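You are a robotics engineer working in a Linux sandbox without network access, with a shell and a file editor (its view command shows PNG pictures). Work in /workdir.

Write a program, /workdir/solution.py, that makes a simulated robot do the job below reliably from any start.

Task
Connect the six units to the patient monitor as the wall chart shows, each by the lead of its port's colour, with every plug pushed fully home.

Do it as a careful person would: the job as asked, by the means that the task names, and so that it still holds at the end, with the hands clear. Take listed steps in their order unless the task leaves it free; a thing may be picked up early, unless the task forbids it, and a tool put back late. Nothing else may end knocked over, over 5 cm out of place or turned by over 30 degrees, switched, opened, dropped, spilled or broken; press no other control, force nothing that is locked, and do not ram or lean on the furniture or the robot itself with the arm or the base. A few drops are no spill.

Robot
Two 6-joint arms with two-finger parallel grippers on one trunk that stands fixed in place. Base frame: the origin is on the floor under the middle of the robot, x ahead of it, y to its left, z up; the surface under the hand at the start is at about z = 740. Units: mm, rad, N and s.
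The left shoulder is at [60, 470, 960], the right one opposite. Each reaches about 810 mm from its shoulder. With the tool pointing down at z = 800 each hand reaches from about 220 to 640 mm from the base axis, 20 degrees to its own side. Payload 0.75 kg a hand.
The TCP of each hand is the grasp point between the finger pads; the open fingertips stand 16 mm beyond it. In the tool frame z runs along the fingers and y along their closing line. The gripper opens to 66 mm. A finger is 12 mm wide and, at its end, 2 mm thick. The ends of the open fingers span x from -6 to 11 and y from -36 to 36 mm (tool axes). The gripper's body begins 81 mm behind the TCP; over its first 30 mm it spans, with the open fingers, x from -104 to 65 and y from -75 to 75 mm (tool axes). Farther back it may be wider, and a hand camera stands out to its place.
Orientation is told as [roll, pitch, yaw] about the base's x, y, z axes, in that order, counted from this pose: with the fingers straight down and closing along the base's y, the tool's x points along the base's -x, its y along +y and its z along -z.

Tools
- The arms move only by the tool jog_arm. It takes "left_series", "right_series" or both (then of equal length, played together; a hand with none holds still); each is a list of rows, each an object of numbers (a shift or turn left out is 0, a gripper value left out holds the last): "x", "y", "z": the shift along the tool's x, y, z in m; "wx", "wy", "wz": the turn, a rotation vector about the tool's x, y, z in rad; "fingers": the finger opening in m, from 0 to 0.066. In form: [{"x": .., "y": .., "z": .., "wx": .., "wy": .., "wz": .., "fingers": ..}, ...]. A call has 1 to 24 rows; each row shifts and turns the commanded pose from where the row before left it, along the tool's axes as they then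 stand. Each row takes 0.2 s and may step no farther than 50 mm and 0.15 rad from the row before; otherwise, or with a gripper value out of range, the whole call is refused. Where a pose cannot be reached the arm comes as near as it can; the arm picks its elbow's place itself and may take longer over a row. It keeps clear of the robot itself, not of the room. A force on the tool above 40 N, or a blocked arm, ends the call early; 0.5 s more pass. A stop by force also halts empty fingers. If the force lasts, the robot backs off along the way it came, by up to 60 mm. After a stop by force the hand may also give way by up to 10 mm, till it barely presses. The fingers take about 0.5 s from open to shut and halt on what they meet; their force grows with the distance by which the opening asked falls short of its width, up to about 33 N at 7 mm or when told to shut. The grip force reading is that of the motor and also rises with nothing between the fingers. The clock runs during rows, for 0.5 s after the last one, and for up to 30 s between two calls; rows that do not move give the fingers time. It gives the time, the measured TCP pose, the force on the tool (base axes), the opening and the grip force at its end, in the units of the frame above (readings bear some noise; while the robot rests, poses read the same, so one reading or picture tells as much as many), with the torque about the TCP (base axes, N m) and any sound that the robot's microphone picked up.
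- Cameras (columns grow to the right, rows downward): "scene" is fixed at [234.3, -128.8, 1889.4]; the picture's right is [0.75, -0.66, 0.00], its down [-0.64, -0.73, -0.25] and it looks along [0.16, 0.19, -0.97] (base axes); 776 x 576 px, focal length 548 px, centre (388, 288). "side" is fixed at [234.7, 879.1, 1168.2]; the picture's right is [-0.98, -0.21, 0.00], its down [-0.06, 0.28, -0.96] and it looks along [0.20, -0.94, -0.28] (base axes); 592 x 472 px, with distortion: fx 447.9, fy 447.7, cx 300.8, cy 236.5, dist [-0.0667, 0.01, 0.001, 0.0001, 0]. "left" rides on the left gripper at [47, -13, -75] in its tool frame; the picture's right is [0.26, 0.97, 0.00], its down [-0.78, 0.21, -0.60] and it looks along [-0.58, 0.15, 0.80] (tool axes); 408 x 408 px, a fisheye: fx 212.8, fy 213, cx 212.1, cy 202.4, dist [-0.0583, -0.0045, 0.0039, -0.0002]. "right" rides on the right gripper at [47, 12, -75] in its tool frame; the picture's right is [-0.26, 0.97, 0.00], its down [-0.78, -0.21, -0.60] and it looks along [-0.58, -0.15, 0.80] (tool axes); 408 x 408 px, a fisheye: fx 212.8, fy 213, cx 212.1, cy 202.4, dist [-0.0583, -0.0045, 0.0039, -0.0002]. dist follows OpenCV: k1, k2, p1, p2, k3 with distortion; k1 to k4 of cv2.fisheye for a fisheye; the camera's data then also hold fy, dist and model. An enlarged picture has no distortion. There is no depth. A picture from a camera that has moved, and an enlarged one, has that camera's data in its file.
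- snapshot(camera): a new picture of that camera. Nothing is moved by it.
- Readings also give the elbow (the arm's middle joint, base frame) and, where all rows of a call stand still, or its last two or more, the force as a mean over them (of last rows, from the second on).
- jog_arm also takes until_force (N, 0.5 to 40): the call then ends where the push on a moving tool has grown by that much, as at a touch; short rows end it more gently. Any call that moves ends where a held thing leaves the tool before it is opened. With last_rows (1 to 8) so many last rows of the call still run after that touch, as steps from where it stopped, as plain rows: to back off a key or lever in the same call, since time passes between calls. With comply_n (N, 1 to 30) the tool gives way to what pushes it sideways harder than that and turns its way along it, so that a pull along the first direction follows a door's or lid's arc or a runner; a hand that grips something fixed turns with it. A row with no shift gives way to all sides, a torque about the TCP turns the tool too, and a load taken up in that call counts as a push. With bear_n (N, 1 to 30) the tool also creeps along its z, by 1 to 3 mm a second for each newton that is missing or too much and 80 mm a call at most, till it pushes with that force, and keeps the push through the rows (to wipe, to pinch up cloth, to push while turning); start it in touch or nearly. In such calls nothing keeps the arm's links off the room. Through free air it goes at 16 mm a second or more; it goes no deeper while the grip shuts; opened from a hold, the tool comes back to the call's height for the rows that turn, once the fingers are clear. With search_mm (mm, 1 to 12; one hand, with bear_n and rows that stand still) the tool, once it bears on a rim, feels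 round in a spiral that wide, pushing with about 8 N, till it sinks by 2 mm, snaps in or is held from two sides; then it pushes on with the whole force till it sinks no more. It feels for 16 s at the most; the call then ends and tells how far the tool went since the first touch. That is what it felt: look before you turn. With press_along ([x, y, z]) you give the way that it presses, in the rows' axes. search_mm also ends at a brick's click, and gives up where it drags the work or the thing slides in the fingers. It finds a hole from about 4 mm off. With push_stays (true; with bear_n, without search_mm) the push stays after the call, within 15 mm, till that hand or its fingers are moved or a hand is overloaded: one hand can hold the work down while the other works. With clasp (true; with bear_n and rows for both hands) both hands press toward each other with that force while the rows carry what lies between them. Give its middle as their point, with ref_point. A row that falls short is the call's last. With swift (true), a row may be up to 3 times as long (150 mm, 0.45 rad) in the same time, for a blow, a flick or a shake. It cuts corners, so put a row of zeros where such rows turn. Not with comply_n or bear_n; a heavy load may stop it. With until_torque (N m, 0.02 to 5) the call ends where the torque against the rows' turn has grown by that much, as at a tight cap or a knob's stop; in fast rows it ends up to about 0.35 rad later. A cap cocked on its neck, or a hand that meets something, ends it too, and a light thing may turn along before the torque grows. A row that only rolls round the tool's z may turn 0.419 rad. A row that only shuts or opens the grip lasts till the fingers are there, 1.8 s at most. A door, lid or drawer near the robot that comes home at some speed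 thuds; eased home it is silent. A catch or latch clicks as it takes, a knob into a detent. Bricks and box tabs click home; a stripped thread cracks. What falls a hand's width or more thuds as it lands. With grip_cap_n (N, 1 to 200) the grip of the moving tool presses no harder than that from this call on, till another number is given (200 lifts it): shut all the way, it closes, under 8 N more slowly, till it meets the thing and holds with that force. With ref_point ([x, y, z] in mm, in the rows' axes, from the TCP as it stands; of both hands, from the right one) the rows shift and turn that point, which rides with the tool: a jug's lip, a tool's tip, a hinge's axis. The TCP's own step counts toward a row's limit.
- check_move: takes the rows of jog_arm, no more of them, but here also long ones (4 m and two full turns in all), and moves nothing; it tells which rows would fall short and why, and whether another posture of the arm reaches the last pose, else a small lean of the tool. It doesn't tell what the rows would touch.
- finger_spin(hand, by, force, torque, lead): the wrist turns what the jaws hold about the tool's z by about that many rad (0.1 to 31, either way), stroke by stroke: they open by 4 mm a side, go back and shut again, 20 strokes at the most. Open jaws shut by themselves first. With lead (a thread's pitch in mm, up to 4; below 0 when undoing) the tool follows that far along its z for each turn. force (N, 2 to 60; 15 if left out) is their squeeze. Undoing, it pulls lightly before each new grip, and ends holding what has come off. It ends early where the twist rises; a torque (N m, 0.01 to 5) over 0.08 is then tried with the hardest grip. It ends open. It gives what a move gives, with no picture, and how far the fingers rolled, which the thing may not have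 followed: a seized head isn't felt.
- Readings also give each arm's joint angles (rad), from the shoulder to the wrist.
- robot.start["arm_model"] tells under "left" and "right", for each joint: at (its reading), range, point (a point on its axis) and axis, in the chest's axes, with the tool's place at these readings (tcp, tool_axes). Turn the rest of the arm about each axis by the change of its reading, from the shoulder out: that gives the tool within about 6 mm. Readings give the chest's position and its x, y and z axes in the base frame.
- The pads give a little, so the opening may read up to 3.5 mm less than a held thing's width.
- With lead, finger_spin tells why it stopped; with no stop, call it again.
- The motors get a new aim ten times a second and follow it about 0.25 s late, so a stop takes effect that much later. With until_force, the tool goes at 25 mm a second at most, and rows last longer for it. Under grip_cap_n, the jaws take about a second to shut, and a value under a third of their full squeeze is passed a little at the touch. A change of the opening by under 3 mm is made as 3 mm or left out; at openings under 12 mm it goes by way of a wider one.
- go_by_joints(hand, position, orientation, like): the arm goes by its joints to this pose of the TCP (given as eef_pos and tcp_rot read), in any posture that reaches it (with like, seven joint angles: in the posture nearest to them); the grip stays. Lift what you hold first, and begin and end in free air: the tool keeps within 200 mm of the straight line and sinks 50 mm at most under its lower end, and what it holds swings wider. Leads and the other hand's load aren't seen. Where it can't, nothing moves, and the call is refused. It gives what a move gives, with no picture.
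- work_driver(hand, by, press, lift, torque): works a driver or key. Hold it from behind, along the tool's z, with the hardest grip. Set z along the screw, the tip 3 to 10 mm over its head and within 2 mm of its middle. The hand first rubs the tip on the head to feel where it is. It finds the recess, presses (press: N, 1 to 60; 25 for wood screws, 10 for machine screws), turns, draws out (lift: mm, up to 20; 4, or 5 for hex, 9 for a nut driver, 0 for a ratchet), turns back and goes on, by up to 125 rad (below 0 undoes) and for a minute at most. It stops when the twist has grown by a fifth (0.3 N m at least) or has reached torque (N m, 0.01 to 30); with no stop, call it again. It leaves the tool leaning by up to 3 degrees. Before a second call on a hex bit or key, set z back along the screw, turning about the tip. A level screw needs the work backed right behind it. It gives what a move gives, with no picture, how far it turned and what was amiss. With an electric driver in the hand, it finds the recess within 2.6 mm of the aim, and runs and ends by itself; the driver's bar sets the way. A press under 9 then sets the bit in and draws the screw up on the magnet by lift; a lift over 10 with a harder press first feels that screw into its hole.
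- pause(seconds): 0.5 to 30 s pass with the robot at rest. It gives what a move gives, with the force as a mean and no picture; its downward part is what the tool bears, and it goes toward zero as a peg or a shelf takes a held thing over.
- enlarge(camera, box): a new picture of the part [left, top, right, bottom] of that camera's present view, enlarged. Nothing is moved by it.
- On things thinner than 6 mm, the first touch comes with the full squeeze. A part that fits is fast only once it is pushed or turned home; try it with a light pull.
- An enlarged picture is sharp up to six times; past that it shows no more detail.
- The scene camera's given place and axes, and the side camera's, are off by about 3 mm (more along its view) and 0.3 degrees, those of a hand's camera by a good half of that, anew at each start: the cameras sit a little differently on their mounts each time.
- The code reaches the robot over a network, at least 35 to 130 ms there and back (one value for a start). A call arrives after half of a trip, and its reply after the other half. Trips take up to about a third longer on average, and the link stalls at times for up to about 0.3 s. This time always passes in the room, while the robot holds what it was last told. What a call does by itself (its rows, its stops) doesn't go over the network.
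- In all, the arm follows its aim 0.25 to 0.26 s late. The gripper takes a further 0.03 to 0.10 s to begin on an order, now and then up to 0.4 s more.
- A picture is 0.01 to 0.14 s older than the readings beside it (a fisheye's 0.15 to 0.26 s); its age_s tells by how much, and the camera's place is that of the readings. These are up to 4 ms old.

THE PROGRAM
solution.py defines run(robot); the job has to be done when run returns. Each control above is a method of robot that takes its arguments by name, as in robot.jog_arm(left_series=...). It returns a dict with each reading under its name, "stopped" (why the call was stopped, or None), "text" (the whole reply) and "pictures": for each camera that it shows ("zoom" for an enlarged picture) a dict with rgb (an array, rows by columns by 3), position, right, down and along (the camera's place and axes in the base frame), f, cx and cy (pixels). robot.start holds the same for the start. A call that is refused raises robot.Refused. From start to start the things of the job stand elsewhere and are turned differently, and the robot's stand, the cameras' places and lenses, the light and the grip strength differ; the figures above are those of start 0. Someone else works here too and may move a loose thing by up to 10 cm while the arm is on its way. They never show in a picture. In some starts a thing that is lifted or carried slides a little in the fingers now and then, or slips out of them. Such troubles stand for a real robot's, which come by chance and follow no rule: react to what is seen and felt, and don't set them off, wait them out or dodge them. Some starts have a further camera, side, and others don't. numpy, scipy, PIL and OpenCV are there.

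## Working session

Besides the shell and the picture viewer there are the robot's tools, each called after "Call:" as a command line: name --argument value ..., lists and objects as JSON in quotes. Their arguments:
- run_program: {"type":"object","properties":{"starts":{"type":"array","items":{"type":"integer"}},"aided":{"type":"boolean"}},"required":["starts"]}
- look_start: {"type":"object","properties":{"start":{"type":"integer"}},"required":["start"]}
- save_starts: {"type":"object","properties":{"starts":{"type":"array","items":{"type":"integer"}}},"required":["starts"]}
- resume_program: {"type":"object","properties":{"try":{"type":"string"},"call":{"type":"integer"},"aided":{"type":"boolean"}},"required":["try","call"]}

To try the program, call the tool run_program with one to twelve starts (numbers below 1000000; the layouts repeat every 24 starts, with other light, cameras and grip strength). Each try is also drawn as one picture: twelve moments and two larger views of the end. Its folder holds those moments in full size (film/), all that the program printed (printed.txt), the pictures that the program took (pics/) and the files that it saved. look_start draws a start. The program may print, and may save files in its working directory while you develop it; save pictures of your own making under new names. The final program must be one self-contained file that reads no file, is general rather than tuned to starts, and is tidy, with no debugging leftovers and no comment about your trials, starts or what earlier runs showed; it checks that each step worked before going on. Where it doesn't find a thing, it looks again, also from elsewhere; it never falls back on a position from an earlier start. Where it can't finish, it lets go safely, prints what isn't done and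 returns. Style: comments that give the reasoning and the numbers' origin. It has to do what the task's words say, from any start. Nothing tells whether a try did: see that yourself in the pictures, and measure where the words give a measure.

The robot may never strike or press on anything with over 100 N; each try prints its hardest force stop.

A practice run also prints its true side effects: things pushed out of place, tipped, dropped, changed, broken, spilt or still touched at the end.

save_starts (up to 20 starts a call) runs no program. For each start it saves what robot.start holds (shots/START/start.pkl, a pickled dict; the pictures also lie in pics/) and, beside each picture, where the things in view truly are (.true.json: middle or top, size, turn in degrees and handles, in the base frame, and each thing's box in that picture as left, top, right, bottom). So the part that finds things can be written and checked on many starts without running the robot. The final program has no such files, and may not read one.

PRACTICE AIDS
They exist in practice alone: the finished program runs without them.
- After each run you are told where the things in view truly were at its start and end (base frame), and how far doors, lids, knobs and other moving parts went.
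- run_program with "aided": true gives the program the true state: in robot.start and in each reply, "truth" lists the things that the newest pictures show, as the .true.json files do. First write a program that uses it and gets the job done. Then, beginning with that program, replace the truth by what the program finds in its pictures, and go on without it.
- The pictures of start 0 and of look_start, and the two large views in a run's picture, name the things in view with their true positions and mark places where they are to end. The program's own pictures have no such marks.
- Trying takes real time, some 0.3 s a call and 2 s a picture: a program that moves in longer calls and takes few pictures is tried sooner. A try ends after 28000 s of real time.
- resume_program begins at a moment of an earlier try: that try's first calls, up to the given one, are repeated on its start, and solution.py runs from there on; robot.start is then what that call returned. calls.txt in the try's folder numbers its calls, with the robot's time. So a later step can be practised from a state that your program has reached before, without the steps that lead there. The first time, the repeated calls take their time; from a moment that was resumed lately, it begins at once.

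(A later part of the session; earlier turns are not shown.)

Call:
run_program --starts '[24,26,27,28,30,31,32,33,37,39,41,42]'

```text
start 24: the program ran to its end; ended at 910 s after 673 calls; force stops 1, the hardest at 40 N; side effects: none; picture: runs/039_start24/film.png
truly, at the start (base frame, mm): red lead middle [367.0, 210.0, 743.0]; red plug middle [372.0, 341.0, 747.0], turned -7.0 degrees; red plug middle [417.0, 335.0, 747.0], turned -7.0 degrees; blue lead middle [457.0, 209.0, 744.0]; blue plug middle [462.0, 339.0, 747.0], turned -21.0 degrees; blue plug middle [505.0, 323.0, 747.0], turned -21.0 degrees; yellow lead middle [385.0, 20.0, 743.0]; yellow plug middle [348.0, 116.0, 747.0], turned 8.0 degrees; yellow plug middle [394.0, 123.0, 747.0], turned 8.0 degrees; orange lead middle [486.0, 119.0, 743.0]; orange plug middle [439.0, 27.0, 747.0], turned 166.0 degrees; orange plug middle [483.0, 16.0, 747.0], turned 166.0 degrees; green lead middle [263.0, -135.0, 743.0]; green plug middle [282.0, -263.0, 747.0], turned -161.0 degrees; green plug middle [325.0, -248.0, 747.0], turned -161.0 degrees; black lead middle [415.0, -226.0, 743.0]
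truly, at the end (base frame, mm): red lead middle [452.0, 265.0, 755.0]; red plug middle [589.0, 406.0, 780.0], turned -101.0 degrees; red plug middle [536.0, 92.0, 780.0], turned -100.0 degrees; blue lead middle [466.0, 202.0, 761.0]; blue plug middle [575.0, 321.0, 780.0], turned -99.0 degrees; blue plug middle [530.0, 57.0, 780.0], turned -100.0 degrees; yellow lead middle [464.0, 184.0, 766.0]; yellow plug middle [568.0, 221.0, 780.0], turned -100.0 degrees; yellow plug middle [552.0, 126.0, 780.0], turned -100.0 degrees; orange lead middle [417.0, -86.0, 763.0]; orange plug middle [504.0, -153.0, 780.0], turned -100.0 degrees; orange plug middle [521.0, -52.0, 780.0], turned -100.0 degrees; green lead middle [399.0, -94.0, 763.0]; green plug middle [480.0, -244.0, 781.0], turned -100.0 degrees; green plug middle [525.0, 20.0, 780.0], turned -99.0 degrees; black lead middle [379.0, -155.0, 759.0]
home 12 set()
calls 673 real 2043 s, in calls 1924 s

start 26: the program ran to its end; ended at 1242 s after 834 calls; force stops 0; side effects: none; picture: runs/039_start26/film.png
truly, at the start (base frame, mm): red lead middle [306.0, 110.0, 743.0]; red plug middle [221.0, 225.0, 747.0], turned 27.0 degrees; red plug middle [262.0, 246.0, 747.0], turned 27.0 degrees; blue lead middle [335.0, 248.0, 743.0]; blue plug middle [304.0, 372.0, 747.0], turned 4.0 degrees; blue plug middle [350.0, 375.0, 747.0], turned 4.0 degrees; yellow lead middle [370.0, -203.0, 746.0]; yellow plug middle [279.0, -154.0, 747.0], turned 47.0 degrees; yellow plug middle [326.0, -105.0, 747.0], turned 37.0 degrees; orange lead middle [427.0, 49.0, 743.0]; orange plug middle [383.0, -45.0, 747.0], turned 168.0 degrees; orange plug middle [428.0, -54.0, 747.0], turned 168.0 degrees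; green lead middle [407.0, -306.0, 744.0]; green plug middle [343.0, -418.0, 747.0], turned 163.0 degrees; green plug middle [390.0, -437.0, 747.0], turned 165.0 degrees; black lead middle [389.0, -240.0, 745.0]
truly, at the end (base frame, mm): red lead middle [350.0, 168.0, 760.0]; red plug middle [429.0, 354.0, 780.0], turned -71.0 degrees; red plug middle [486.0, 26.0, 780.0], turned -82.0 degrees; blue lead middle [367.0, 103.0, 761.0]; blue plug middle [451.0, 248.0, 780.0], turned -80.0 degrees; blue plug middle [491.0, -9.0, 780.0], turned -82.0 degrees; yellow lead middle [443.0, 24.0, 772.0]; yellow plug middle [490.0, 63.0, 780.0], turned 100.0 degrees; yellow plug middle [475.0, 122.0, 780.0], turned -59.0 degrees; orange lead middle [447.0, -138.0, 787.0]; orange plug middle [531.0, -210.0, 780.0], turned -85.0 degrees; orange plug middle [518.0, -115.0, 780.0], turned -81.0 degrees; green lead middle [456.0, -174.0, 775.0]; green plug middle [541.0, -316.0, 781.0], turned -82.0 degrees; green plug middle [499.0, -44.0, 780.0], turned -82.0 degrees; black lead middle [471.0, -190.0, 772.0]
282 the yellow plug sits askew in the fingers
home 12 set()
calls 834 real 3046 s, in calls 2812 s

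start 27: the program ran to its end; ended at 1055 s after 783 calls; force stops 1, the hardest at 40 N; side effects: none; picture: runs/039_start27/film.png
truly, at the start (base frame, mm): red lead middle [441.0, 317.0, 743.0]; red plug middle [392.0, 451.0, 747.0], turned 11.0 degrees; red plug middle [437.0, 460.0, 747.0], turned 11.0 degrees; blue lead middle [474.0, 179.0, 751.0]; blue plug middle [409.0, 266.0, 747.0], turned 25.0 degrees; blue plug middle [451.0, 285.0, 747.0], turned 25.0 degrees; yellow lead middle [246.0, -64.0, 743.0]; yellow plug middle [277.0, 34.0, 747.0], turned -30.0 degrees; yellow plug middle [317.0, 11.0, 747.0], turned -30.0 degrees; orange lead middle [406.0, 131.0, 743.0]; orange plug middle [398.0, 28.0, 747.0], turned -171.0 degrees; orange plug middle [443.0, 35.0, 747.0], turned -171.0 degrees; green lead middle [254.0, -237.0, 743.0]; green plug middle [212.0, -360.0, 747.0], turned 171.0 degrees; green plug middle [258.0, -367.0, 747.0], turned 171.0 degrees; black lead middle [409.0, -137.0, 743.0]
truly, at the end (base frame, mm): red lead middle [421.0, 241.0, 760.0]; red plug middle [550.0, 393.0, 781.0], turned -98.0 degrees; red plug middle [504.0, 62.0, 780.0], turned -99.0 degrees; blue lead middle [439.0, 174.0, 770.0]; blue plug middle [535.0, 283.0, 780.0], turned -96.0 degrees; blue plug middle [499.0, 27.0, 780.0], turned -98.0 degrees; yellow lead middle [429.0, 152.0, 761.0]; yellow plug middle [532.0, 186.0, 780.0], turned -98.0 degrees; yellow plug middle [520.0, 96.0, 780.0], turned -98.0 degrees; orange lead middle [389.0, -120.0, 766.0]; orange plug middle [479.0, -195.0, 780.0], turned -98.0 degrees; orange plug middle [488.0, -81.0, 780.0], turned -98.0 degrees; green lead middle [374.0, -132.0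, 761.0]; green plug middle [458.0, -282.0, 780.0], turned -98.0 degrees; green plug middle [496.0, -10.0, 780.0], turned -97.0 degrees; black lead middle [364.0, -201.0, 757.0]
259 the orange plug in the monitor cannot be reached
545 the black plug sits askew in the fingers
702 the orange plug in the monitor cannot be reached
738 the orange plug in the monitor cannot be reached
754 the orange plug in the monitor cannot be reached
Not done: the orange lead is not home in the monitor.
home 12 {('orange', 'monitor')}
calls 783 real 2328 s, in calls 2154 s

start 28: the program ran to its end; ended at 1035 s after 730 calls; force stops 0; side effects: none; picture: runs/039_start28/film.png
truly, at the start (base frame, mm): red lead middle [429.0, 318.0, 743.0]; red plug middle [407.0, 459.0, 747.0], turned 0.0 degrees; red plug middle [453.0, 458.0, 747.0], turned 0.0 degrees; blue lead middle [470.0, 209.0, 744.0]; blue plug middle [429.0, 323.0, 747.0], turned 22.0 degrees; blue plug middle [472.0, 341.0, 747.0], turned 22.0 degrees; yellow lead middle [273.0, 20.0, 743.0]; yellow plug middle [271.0, 123.0, 747.0], turned -11.0 degrees; yellow plug middle [316.0, 114.0, 747.0], turned -11.0 degrees; orange lead middle [469.0, 138.0, 746.0]; orange plug middle [406.0, 63.0, 747.0], turned 143.0 degrees; orange plug middle [443.0, 36.0, 747.0], turned 143.0 degrees; green lead middle [252.0, -305.0, 743.0]; green plug middle [210.0, -418.0, 747.0], turned 154.0 degrees; green plug middle [251.0, -438.0, 747.0], turned 154.0 degrees; black lead middle [391.0, -159.0, 743.0]
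truly, at the end (base frame, mm): red lead middle [415.0, 234.0, 760.0]; red plug middle [550.0, 387.0, 781.0], turned -97.0 degrees; red plug middle [485.0, 44.0, 780.0], turned -102.0 degrees; blue lead middle [404.0, 164.0, 760.0]; blue plug middle [530.0, 275.0, 780.0], turned -98.0 degrees; blue plug middle [478.0, 8.0, 780.0], turned -102.0 degrees; yellow lead middle [468.0, 107.0, 758.0]; yellow plug middle [518.0, 161.0, 780.0], turned -101.0 degrees; yellow plug middle [502.0, 77.0, 780.0], turned 83.0 degrees; orange lead middle [365.0, -130.0, 763.0]; orange plug middle [448.0, -197.0, 780.0], turned -101.0 degrees; orange plug middle [467.0, -100.0, 780.0], turned -101.0 degrees; green lead middle [340.0, -136.0, 762.0]; green plug middle [419.0, -280.0, 780.0], turned -111.0 degrees; green plug middle [473.0, -28.0, 780.0], turned -100.0 degrees; black lead middle [392.0, -188.0, 791.0]
272 something lies under the fingers
544 the black plug sits askew in the fingers
home 12 set()
calls 730 real 2369 s, in calls 2197 s

start 30: the program ran to its end; ended at 1382 s after 945 calls; force stops 2, the hardest at 40 N; side effects: none; picture: runs/039_start30/film.png
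truly, at the start (base frame, mm): red lead middle [316.0, 455.0, 743.0]; red plug middle [360.0, 591.0, 747.0], turned -27.0 degrees; red plug middle [401.0, 569.0, 747.0], turned -27.0 degrees; blue lead middle [407.0, 322.0, 744.0]; blue plug middle [356.0, 439.0, 747.0], turned 14.0 degrees; blue plug middle [401.0, 449.0, 747.0], turned 14.0 degrees; yellow lead middle [310.0, -17.0, 745.0]; yellow plug middle [233.0, 62.0, 747.0], turned 33.0 degrees; yellow plug middle [310.0, 89.0, 747.0], turned 15.0 degrees; orange lead middle [407.0, 240.0, 744.0]; orange plug middle [401.0, 136.0, 747.0], turned -172.0 degrees; orange plug middle [447.0, 146.0, 747.0], turned -170.0 degrees; green lead middle [429.0, -294.0, 795.0]; green plug middle [357.0, -374.0, 747.0], turned 155.0 degrees; green plug middle [398.0, -394.0, 747.0], turned 155.0 degrees; black lead middle [306.0, -100.0, 743.0]
truly, at the end (base frame, mm): red lead middle [374.0, 306.0, 759.0]; red plug middle [498.0, 454.0, 780.0], turned -92.0 degrees; red plug middle [483.0, 154.0, 780.0], turned -95.0 degrees; blue lead middle [381.0, 244.0, 759.0]; blue plug middle [494.0, 366.0, 780.0], turned -92.0 degrees; blue plug middle [482.0, 117.0, 780.0], turned -94.0 degrees; yellow lead middle [401.0, 242.0, 766.0]; yellow plug middle [500.0, 280.0, 780.0], turned -93.0 degrees; yellow plug middle [496.0, 188.0, 780.0], turned -93.0 degrees; orange lead middle [398.0, -29.0, 754.0]; orange plug middle [470.0, -94.0, 780.0], turned -88.0 degrees; orange plug middle [487.0, 8.0, 780.0], turned -92.0 degrees; green lead middle [420.0, -34.0, 776.0]; green plug middle [469.0, -189.0, 780.0], turned 85.0 degrees; green plug middle [482.0, 81.0, 780.0], turned -94.0 degrees; black lead middle [367.0,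 -86.0, 760.0]
66 the green lead cannot be drawn off the unit that it lies on
70 the green lead cannot be drawn off the unit that it lies on
74 the green lead cannot be drawn off the unit that it lies on
192 the orange plug in the orange unit cannot be reached
371 something lies under the fingers
404 the blue plug is no longer where it was
861 the orange plug in the orange unit cannot be reached
944 the orange plug in the orange unit cannot be reached
home 12 {('orange', 'orange')}
calls 945 real 3174 s, in calls 2897 s

start 31: the program ran to its end; ended at 1013 s after 740 calls; force stops 0; side effects: none; picture: runs/039_start31/film.png
truly, at the start (base frame, mm): red lead middle [360.0, 202.0, 743.0]; red plug middle [326.0, 326.0, 747.0], turned 17.0 degrees; red plug middle [370.0, 339.0, 747.0], turned 17.0 degrees; blue lead middle [454.0, 201.0, 744.0]; blue plug middle [450.0, 303.0, 747.0], turned -24.0 degrees; blue plug middle [492.0, 285.0, 747.0], turned -24.0 degrees; yellow lead middle [387.0, 4.0, 743.0]; yellow plug middle [352.0, 102.0, 747.0], turned 7.0 degrees; yellow plug middle [398.0, 107.0, 747.0], turned 7.0 degrees; orange lead middle [438.0, 94.0, 743.0]; orange plug middle [425.0, -8.0, 747.0], turned -174.0 degrees; orange plug middle [470.0, -4.0, 747.0], turned -174.0 degrees; green lead middle [307.0, -177.0, 743.0]; green plug middle [350.0, -300.0, 747.0], turned -151.0 degrees; green plug middle [387.0, -279.0, 747.0], turned -153.0 degrees; black lead middle [431.0, -247.0, 743.0]
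truly, at the end (base frame, mm): red lead middle [439.0, 261.0, 756.0]; red plug middle [552.0, 420.0, 780.0], turned -86.0 degrees; red plug middle [549.0, 94.0, 780.0], turned -92.0 degrees; blue lead middle [499.0, 208.0, 769.0]; blue plug middle [553.0, 326.0, 780.0], turned -89.0 degrees; blue plug middle [549.0, 58.0, 780.0], turned -91.0 degrees; yellow lead middle [466.0, 182.0, 761.0]; yellow plug middle [561.0, 219.0, 780.0], turned -91.0 degrees; yellow plug middle [561.0, 130.0, 780.0], turned -91.0 degrees; orange lead middle [478.0, -35.0, 769.0]; orange plug middle [551.0, -113.0, 780.0], turned -105.0 degrees; orange plug middle [558.0, -50.0, 780.0], turned -91.0 degrees; green lead middle [446.0, -121.0, 761.0]; green plug middle [545.0, -258.0, 780.0], turned -91.0 degrees; green plug middle [550.0, 22.0, 780.0], turned -90.0 degrees; black lead middle [440.0, -185.0, 763.0]
555 the green plug is not seen in the fingers
home 12 set()
calls 740 real 2347 s, in calls 2183 s

start 32: the program ran to its end; ended at 1299 s after 849 calls; force stops 0; side effects: none; picture: runs/039_start32/film.png
truly, at the start (base frame, mm): red lead middle [319.0, 350.0, 743.0]; red plug middle [263.0, 481.0, 747.0], turned 14.0 degrees; red plug middle [308.0, 492.0, 747.0], turned 14.0 degrees; blue lead middle [436.0, 211.0, 743.0]; blue plug middle [372.0, 321.0, 747.0], turned 20.0 degrees; blue plug middle [415.0, 337.0, 747.0], turned 20.0 degrees; yellow lead middle [377.0, -96.0, 743.0]; yellow plug middle [299.0, -28.0, 747.0], turned 36.0 degrees; yellow plug middle [336.0, -1.0, 747.0], turned 36.0 degrees; orange lead middle [476.0, 124.0, 745.0]; orange plug middle [419.0, 41.0, 747.0], turned 152.0 degrees; orange plug middle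 [459.0, 20.0, 747.0], turned 152.0 degrees; green lead middle [327.0, -215.0, 743.0]; green plug middle [324.0, -345.0, 747.0], turned -171.0 degrees; green plug middle [370.0, -337.0, 747.0], turned -171.0 degrees; black lead middle [511.0, -160.0, 787.0]
truly, at the end (base frame, mm): red lead middle [377.0, 214.0, 760.0]; red plug middle [464.0, 435.0, 780.0], turned -57.0 degrees; red plug middle [447.0, 39.0, 780.0], turned -61.0 degrees; blue lead middle [397.0, 162.0, 761.0]; blue plug middle [475.0, 343.0, 780.0], turned -83.0 degrees; blue plug middle [465.0, 8.0, 780.0], turned -62.0 degrees; yellow lead middle [389.0, 157.0, 769.0]; yellow plug middle [491.0, 258.0, 780.0], turned -86.0 degrees; yellow plug middle [438.0, 75.0, 780.0], turned -61.0 degrees; orange lead middle [443.0, -158.0, 762.0]; orange plug middle [533.0, -153.0, 780.0], turned -60.0 degrees; orange plug middle [528.0, -81.0, 780.0], turned -60.0 degrees; green lead middle [483.0, -218.0, 802.0]; green plug middle [522.0, -281.0, 780.0], turned -57.0 degrees; green plug middle [485.0, -24.0, 780.0], turned -58.0 degrees; black lead middle [434.0, -214.0, 780.0]
251 the fingers shut on 0 mm, not on the yellow plug alone
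276 something lies under the fingers
450 the blue plug sits askew in the fingers
811 the orange port of the monitor was not found
820 the black port of the monitor was not found
829 the green port of the monitor was not found
839 the blue port of the monitor was not found
848 the red port of the monitor was not found
home 12 set()
calls 849 real 2888 s, in calls 2613 s

start 33: the program ran to its end; ended at 834 s after 522 calls; force stops 5, the hardest at 40 N; side effects: pm monitor tipped; pm heat tipped; pm monitor was pushed out of place; pm monitor is still touched; pm yellow lead is still touched; pm heat does not stay where it was left; picture: runs/039_start33/film.png
truly, at the start (base frame, mm): red lead middle [293.0, 111.0, 743.0]; red plug middle [212.0, 201.0, 747.0], turned 16.0 degrees; red plug middle [256.0, 213.0, 747.0], turned 16.0 degrees; blue lead middle [347.0, 138.0, 773.0]; blue plug middle [312.0, 239.0, 747.0], turned 0.0 degrees; blue plug middle [358.0, 238.0, 747.0], turned 0.0 degrees; yellow lead middle [320.0, -78.0, 743.0]; yellow plug middle [274.0, 14.0, 747.0], turned 14.0 degrees; yellow plug middle [319.0, 25.0, 747.0], turned 14.0 degrees; orange lead middle [398.0, 74.0, 744.0]; orange plug middle [421.0, -27.0, 747.0], turned -154.0 degrees; orange plug middle [462.0, -7.0, 747.0], turned -154.0 degrees; green lead middle [371.0, -320.0, 743.0]; green plug middle [366.0, -450.0, 747.0], turned -172.0 degrees; green plug middle [412.0, -443.0, 747.0], turned -172.0 degrees; black lead middle [463.0, -177.0, 743.0]
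truly, at the end (base frame, mm): red lead middle [207.0, 81.0, 741.0]; red plug middle [209.0, 196.0, 747.0], turned -20.0 degrees; red plug middle [230.0, 193.0, 747.0], turned -28.0 degrees; blue lead middle [295.0, 31.0, 751.0]; blue plug middle [245.0, 145.0, 749.0], turned -90.0 degrees; blue plug middle [263.0, 113.0, 749.0], turned -31.0 degrees; yellow lead middle [265.0, 441.0, 1153.0]; yellow plug middle [265.0, 466.0, 1065.0], turned -88.0 degrees; yellow plug middle [270.0, 419.0, 1043.0], turned -106.0 degrees; orange lead middle [448.0, -122.0, 848.0]; orange plug middle [545.0, -208.0, 780.0], turned -85.0 degrees; orange plug middle [411.0, -19.0, 861.0], turned -56.0 degrees; green lead middle [371.0, -320.0, 743.0]; green plug middle [366.0, -450.0, 747.0], turned -172.0 degrees; green plug middle [412.0, -443.0, 747.0], turned -172.0 degrees; black lead middle [425.0, -178.0, 743.0]
230 the orange plug is no longer where it was
241 the orange plug is no longer where it was
399 the right arm was stopped: stopped in row 3 (right hand): the force on the tool passed its limit at 40 N (the readings are from after the stop); the commanded pose is now the measured one
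401 the right arm was stopped: stopped in row 4 (right hand): the force on the tool passed its limit at 40 N (the readings are from after the stop); the commanded pose is now the measured one
472 the left arm was stopped: stopped in row 4 (left hand): the force on the tool passed its limit at 40 N (the readings are from after the stop); the commanded pose is now the measured one
477 the left arm was stopped: stopped in row 3 (left hand): the force on the tool passed its limit at 40 N (the readings are from after the stop); the commanded pose is now the measured one
479 the left arm was stopped: stopped in row 6 (left hand): the force on the tool passed its limit at 40 N (the readings are from after the stop); the commanded pose is now the measured one
521 the blue plug is no longer where it was
home 4 set()
calls 522 real 2046 s, in calls 1859 s

start 37: the program ran to its end; ended at 1164 s after 836 calls; force stops 3, the hardest at 50 N; side effects: pm green lead a is still touched; pm green lead is still touched; picture: runs/039_start37/film.png
truly, at the start (base frame, mm): red lead middle [262.0, 114.0, 743.0]; red plug middle [263.0, 257.0, 747.0], turned -10.0 degrees; red plug middle [308.0, 249.0, 747.0], turned -10.0 degrees; blue lead middle [333.0, 199.0, 743.0]; blue plug middle [344.0, 330.0, 747.0], turned -25.0 degrees; blue plug middle [385.0, 311.0, 747.0], turned -25.0 degrees; yellow lead middle [298.0, -143.0, 743.0]; yellow plug middle [288.0, -40.0, 747.0], turned -7.0 degrees; yellow plug middle [334.0, -45.0, 747.0], turned -7.0 degrees; orange lead middle [454.0, 38.0, 743.0]; orange plug middle [420.0, -60.0, 747.0], turned 174.0 degrees; orange plug middle [466.0, -64.0, 747.0], turned 174.0 degrees; green lead middle [555.0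, -368.0, 795.0]; green plug middle [484.0, -443.0, 747.0], turned 154.0 degrees; green plug middle [526.0, -464.0, 747.0], turned 154.0 degrees; black lead middle [412.0, -230.0, 743.0]
truly, at the end (base frame, mm): red lead middle [372.0, 233.0, 760.0]; red plug middle [447.0, 426.0, 780.0], turned -78.0 degrees; red plug middle [500.0, 76.0, 780.0], turned -82.0 degrees; blue lead middle [387.0, 160.0, 758.0]; blue plug middle [464.0, 316.0, 780.0], turned -81.0 degrees; blue plug middle [506.0, 41.0, 780.0], turned -82.0 degrees; yellow lead middle [401.0, 156.0, 764.0]; yellow plug middle [487.0, 228.0, 780.0], turned -81.0 degrees; yellow plug middle [505.0, 113.0, 780.0], turned -82.0 degrees; orange lead middle [440.0, -121.0, 766.0]; orange plug middle [544.0, -151.0, 780.0], turned -84.0 degrees; orange plug middle [531.0, -65.0, 780.0], turned -81.0 degrees; green lead middle [502.0, -152.0, 844.0]; green plug middle [513.0, -255.0, 872.0], turned -170.0 degrees; green plug middle [510.0, 5.0, 780.0], turned -81.0 degrees; black lead middle [409.0, -163.0, 754.0]
362 the left arm was stopped: stopped in row 6 (left hand): the held thing left the tool; the commanded pose is now the measured one
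691 the green plug is no longer where it was
707 the green plug is no longer where it was
728 the right arm was stopped: stopped in row 4 (right hand): the force on the tool passed its limit at 50 N (the readings are from after the stop); the commanded pose is now the measured one
743 the green plug is no longer where it was
765 the right arm was stopped: stopped (right hand): the force on the tool passed its limit at 50 N (the readings are from after the stop); the commanded pose is now the measured one
779 the green plug is no longer where it was
835 the green plug is not seen in the fingers
home 11 {('green', 'monitor')}
calls 836 real 2618 s, in calls 2460 s

start 39: the program ran to its end; ended at 645 s after 449 calls; force stops 5, the hardest at 63 N; side effects: none; picture: runs/039_start39/film.png
truly, at the start (base frame, mm): red lead middle [574.0, 432.0, 799.0]; red plug middle [519.0, 521.0, 747.0], turned 25.0 degrees; red plug middle [561.0, 540.0, 747.0], turned 25.0 degrees; blue lead middle [414.0, 326.0, 743.0]; blue plug middle [472.0, 440.0, 747.0], turned -37.0 degrees; blue plug middle [509.0, 412.0, 747.0], turned -37.0 degrees; yellow lead middle [345.0, 39.0, 743.0]; yellow plug middle [347.0, 142.0, 747.0], turned -14.0 degrees; yellow plug middle [392.0, 131.0, 747.0], turned -14.0 degrees; orange lead middle [424.0, 61.0, 743.0]; orange plug middle [389.0, -36.0, 747.0], turned 173.0 degrees; orange plug middle [435.0, -42.0, 747.0], turned 173.0 degrees; green lead middle [329.0, -103.0, 743.0]; green plug middle [297.0, -215.0, 747.0], turned 163.0 degrees; green plug middle [341.0, -229.0, 747.0], turned 163.0 degrees; black lead middle [398.0, -203.0, 743.0]
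truly, at the end (base frame, mm): red lead middle [587.0, 431.0, 797.0]; red plug middle [519.0, 521.0, 747.0], turned 24.0 degrees; red plug middle [572.0, 536.0, 747.0], turned 38.0 degrees; blue lead middle [414.0, 326.0, 743.0]; blue plug middle [472.0, 440.0, 747.0], turned -37.0 degrees; blue plug middle [509.0, 412.0, 747.0], turned -37.0 degrees; yellow lead middle [468.0, 191.0, 765.0]; yellow plug middle [571.0, 215.0, 780.0], turned -99.0 degrees; yellow plug middle [559.0, 137.0, 780.0], turned -99.0 degrees; orange lead middle [373.0, -82.0, 764.0]; orange plug middle [467.0, -79.0, 780.0], turned -116.0 degrees; orange plug middle [456.0, -161.0, 749.0], turned -88.0 degrees; green lead middle [329.0, -103.0, 743.0]; green plug middle [297.0, -215.0, 747.0], turned 163.0 degrees; green plug middle [341.0, -229.0, 747.0], turned 163.0 degrees; black lead middle [398.0, -203.0, 743.0]
299 the orange plug lies out of reach
303 the orange plug lies out of reach
344 the right arm was stopped: stopped in row 6 (right hand): the force on the tool passed its limit at 40 N (the readings are from after the stop); the commanded pose is now the measured one
365 the right arm was stopped: stopped in row 4 (right hand): the force on the tool passed its limit at 63 N (the readings are from after the stop); the commanded pose is now the measured one
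378 the right arm was stopped: stopped (right hand): the force on the tool passed its limit at 52 N (the readings are from after the stop); the commanded pose is now the measured one
396 the orange lead cannot be taken by its cable
410 the right arm was stopped: stopped (right hand): the force on the tool passed its limit at 49 N (the readings are from after the stop); the commanded pose is now the measured one
448 the right arm was stopped: stopped in row 6 (right hand): the force on the tool passed its limit at 41 N (the readings are from after the stop); the commanded pose is now the measured one
home 3 set()
calls 449 real 1334 s, in calls 1175 s

start 41: the program ran to its end; ended at 1140 s after 718 calls; force stops 0; side effects: pm red lead b is still touched; pm blue lead is still touched; picture: runs/039_start41/film.png
truly, at the start (base frame, mm): red lead middle [413.0, 241.0, 743.0]; red plug middle [456.0, 377.0, 747.0], turned -27.0 degrees; red plug middle [497.0, 356.0, 747.0], turned -27.0 degrees; blue lead middle [465.0, 26.0, 746.0]; blue plug middle [473.0, 150.0, 747.0], turned -10.0 degrees; blue plug middle [519.0, 142.0, 747.0], turned -10.0 degrees; yellow lead middle [329.0, -243.0, 743.0]; yellow plug middle [274.0, -155.0, 747.0], turned 19.0 degrees; yellow plug middle [318.0, -140.0, 747.0], turned 19.0 degrees; orange lead middle [460.0, 19.0, 743.0]; orange plug middle [413.0, -73.0, 747.0], turned 166.0 degrees; orange plug middle [457.0, -84.0, 747.0], turned 166.0 degrees; green lead middle [438.0, -518.0, 790.0]; green plug middle [353.0, -581.0, 747.0], turned 144.0 degrees; green plug middle [390.0, -608.0, 747.0], turned 144.0 degrees; black lead middle [392.0, -303.0, 743.0]
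truly, at the end (base frame, mm): red lead middle [337.0, 216.0, 743.0]; red plug middle [450.0, 358.0, 747.0], turned -40.0 degrees; red plug middle [462.0, 122.0, 747.0], turned -79.0 degrees; blue lead middle [462.0, 106.0, 768.0]; blue plug middle [541.0, 163.0, 780.0], turned -97.0 degrees; blue plug middle [513.0, 115.0, 753.0], turned 93.0 degrees; yellow lead middle [471.0, 5.0, 774.0]; yellow plug middle [533.0, 74.0, 780.0], turned -95.0 degrees; yellow plug middle [532.0, -33.0, 780.0], turned -96.0 degrees; orange lead middle [409.0, -251.0, 767.0]; orange plug middle [500.0, -313.0, 780.0], turned -96.0 degrees; orange plug middle [512.0, -212.0, 780.0], turned -96.0 degrees; green lead middle [447.0, -558.0, 783.0]; green plug middle [321.0, -564.0, 748.0], turned 100.0 degrees; green plug middle [381.0, -608.0, 748.0], turned 113.0 degrees; black lead middle [392.0, -303.0, 743.0]
335 the yellow plug in the yellow unit cannot be reached
459 the blue plug lies out of reach
463 the blue plug lies out of reach
577 the blue plug sits askew in the fingers
605 the blue plug is not seen in the fingers
652 the fingers shut on 0 mm, not on the blue plug alone
678 something lies under the fingers
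717 the fingers shut on 3 mm, not on the red plug alone
home 5 {('yellow', 'yellow')}
calls 718 real 2516 s, in calls 2278 s

start 42: the program ran to its end; ended at 1249 s after 801 calls; force stops 0; side effects: pm green lead b is still touched; pm orange lead is still touched; picture: runs/039_start42/film.png
truly, at the start (base frame, mm): red lead middle [330.0, 374.0, 743.0]; red plug middle [329.0, 516.0, 747.0], turned -9.0 degrees; red plug middle [375.0, 509.0, 747.0], turned -9.0 degrees; blue lead middle [417.0, 267.0, 743.0]; blue plug middle [388.0, 386.0, 747.0], turned 13.0 degrees; blue plug middle [432.0, 397.0, 747.0], turned 13.0 degrees; yellow lead middle [352.0, -27.0, 743.0]; yellow plug middle [298.0, 61.0, 747.0], turned 19.0 degrees; yellow plug middle [342.0, 76.0, 747.0], turned 19.0 degrees; orange lead middle [453.0, 201.0, 777.0]; orange plug middle [403.0, 143.0, 747.0], turned 155.0 degrees; orange plug middle [445.0, 123.0, 747.0], turned 155.0 degrees; green lead middle [391.0, -121.0, 743.0]; green plug middle [308.0, -222.0, 747.0], turned 151.0 degrees; green plug middle [348.0, -244.0, 747.0], turned 151.0 degrees; black lead middle [488.0, -207.0, 743.0]
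truly, at the end (base frame, mm): red lead middle [391.0, 273.0, 760.0]; red plug middle [487.0, 463.0, 780.0], turned -77.0 degrees; red plug middle [506.0, 119.0, 780.0], turned -88.0 degrees; blue lead middle [401.0, 218.0, 760.0]; blue plug middle [497.0, 355.0, 780.0], turned -87.0 degrees; blue plug middle [508.0, 83.0, 780.0], turned -88.0 degrees; yellow lead middle [413.0, 199.0, 767.0]; yellow plug middle [506.0, 258.0, 780.0], turned -76.0 degrees; yellow plug middle [515.0, 155.0, 780.0], turned -88.0 degrees; orange lead middle [442.0, -92.0, 762.0]; orange plug middle [520.0, -121.0, 779.0], turned -86.0 degrees; orange plug middle [522.0, -25.0, 780.0], turned -87.0 degrees; green lead middle [375.0, -216.0, 752.0]; green plug middle [521.0, -214.0, 780.0], turned -88.0 degrees; green plug middle [445.0, -105.0, 749.0], turned -58.0 degrees; black lead middle [454.0, -142.0, 767.0]
167 the orange plug sits askew in the fingers
189 the orange plug is no longer where it was
213 something lies under the fingers
227 the orange plug is no longer where it was
696 the fingers shut on 0 mm, not on the green plug alone
745 something lies under the fingers
757 something lies under the fingers
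800 something lies under the fingers
home 11 set()
calls 801 real 2738 s, in calls 2538 s
```

```bash
cd /workdir && ls && wc -l src/*.py exp/*.py
```

```text
an.py
an2.py
an3.py
arm.py
ba.py
base.py
build.py
dbg.py
e.py
ed.py
exp
expbase.py
lay.py
mont.py
near.py
nt.sh
old
pics
plan_view.py
plot.py
pv.py
rec.py
replay.py
runs
shots
show.py
solution.py
src
src_030
src_033
src_036
start0
strip.py
surveys.py
sv.py
t1.py
t10.py
t11.py
t12.py
t13.py
t14.py
t15.py
t16.py
t17.py
t18.py
t19.py
t2.py
t20.py
t21.py
t22.py
t23.py
t24.py
t25.py
t26.py
t27.py
t28.py
t29.py
t3.py
t30.py
t4.py
t5.py
t6.py
t7.py
t8.py
t9.py
v
vis.py
   187 src/m1_geom.py
   461 src/m2_vision.py
   237 src/m3_arm.py
   141 src/m4_room.py
   235 src/m5_scene.py
   370 src/m6_ways.py
   481 src/m7_job.py
    31 exp/common.py
     8 exp/e10.py
    15 exp/e11.py
     8 exp/e12.py
     6 exp/e14.py
    21 exp/e4.py
     8 exp/e5.py
    11 exp/e6.py
     5 exp/e7.py
    15 exp/e8.py
    10 exp/e9.py
    48 exp/log.py
  2298 total
```

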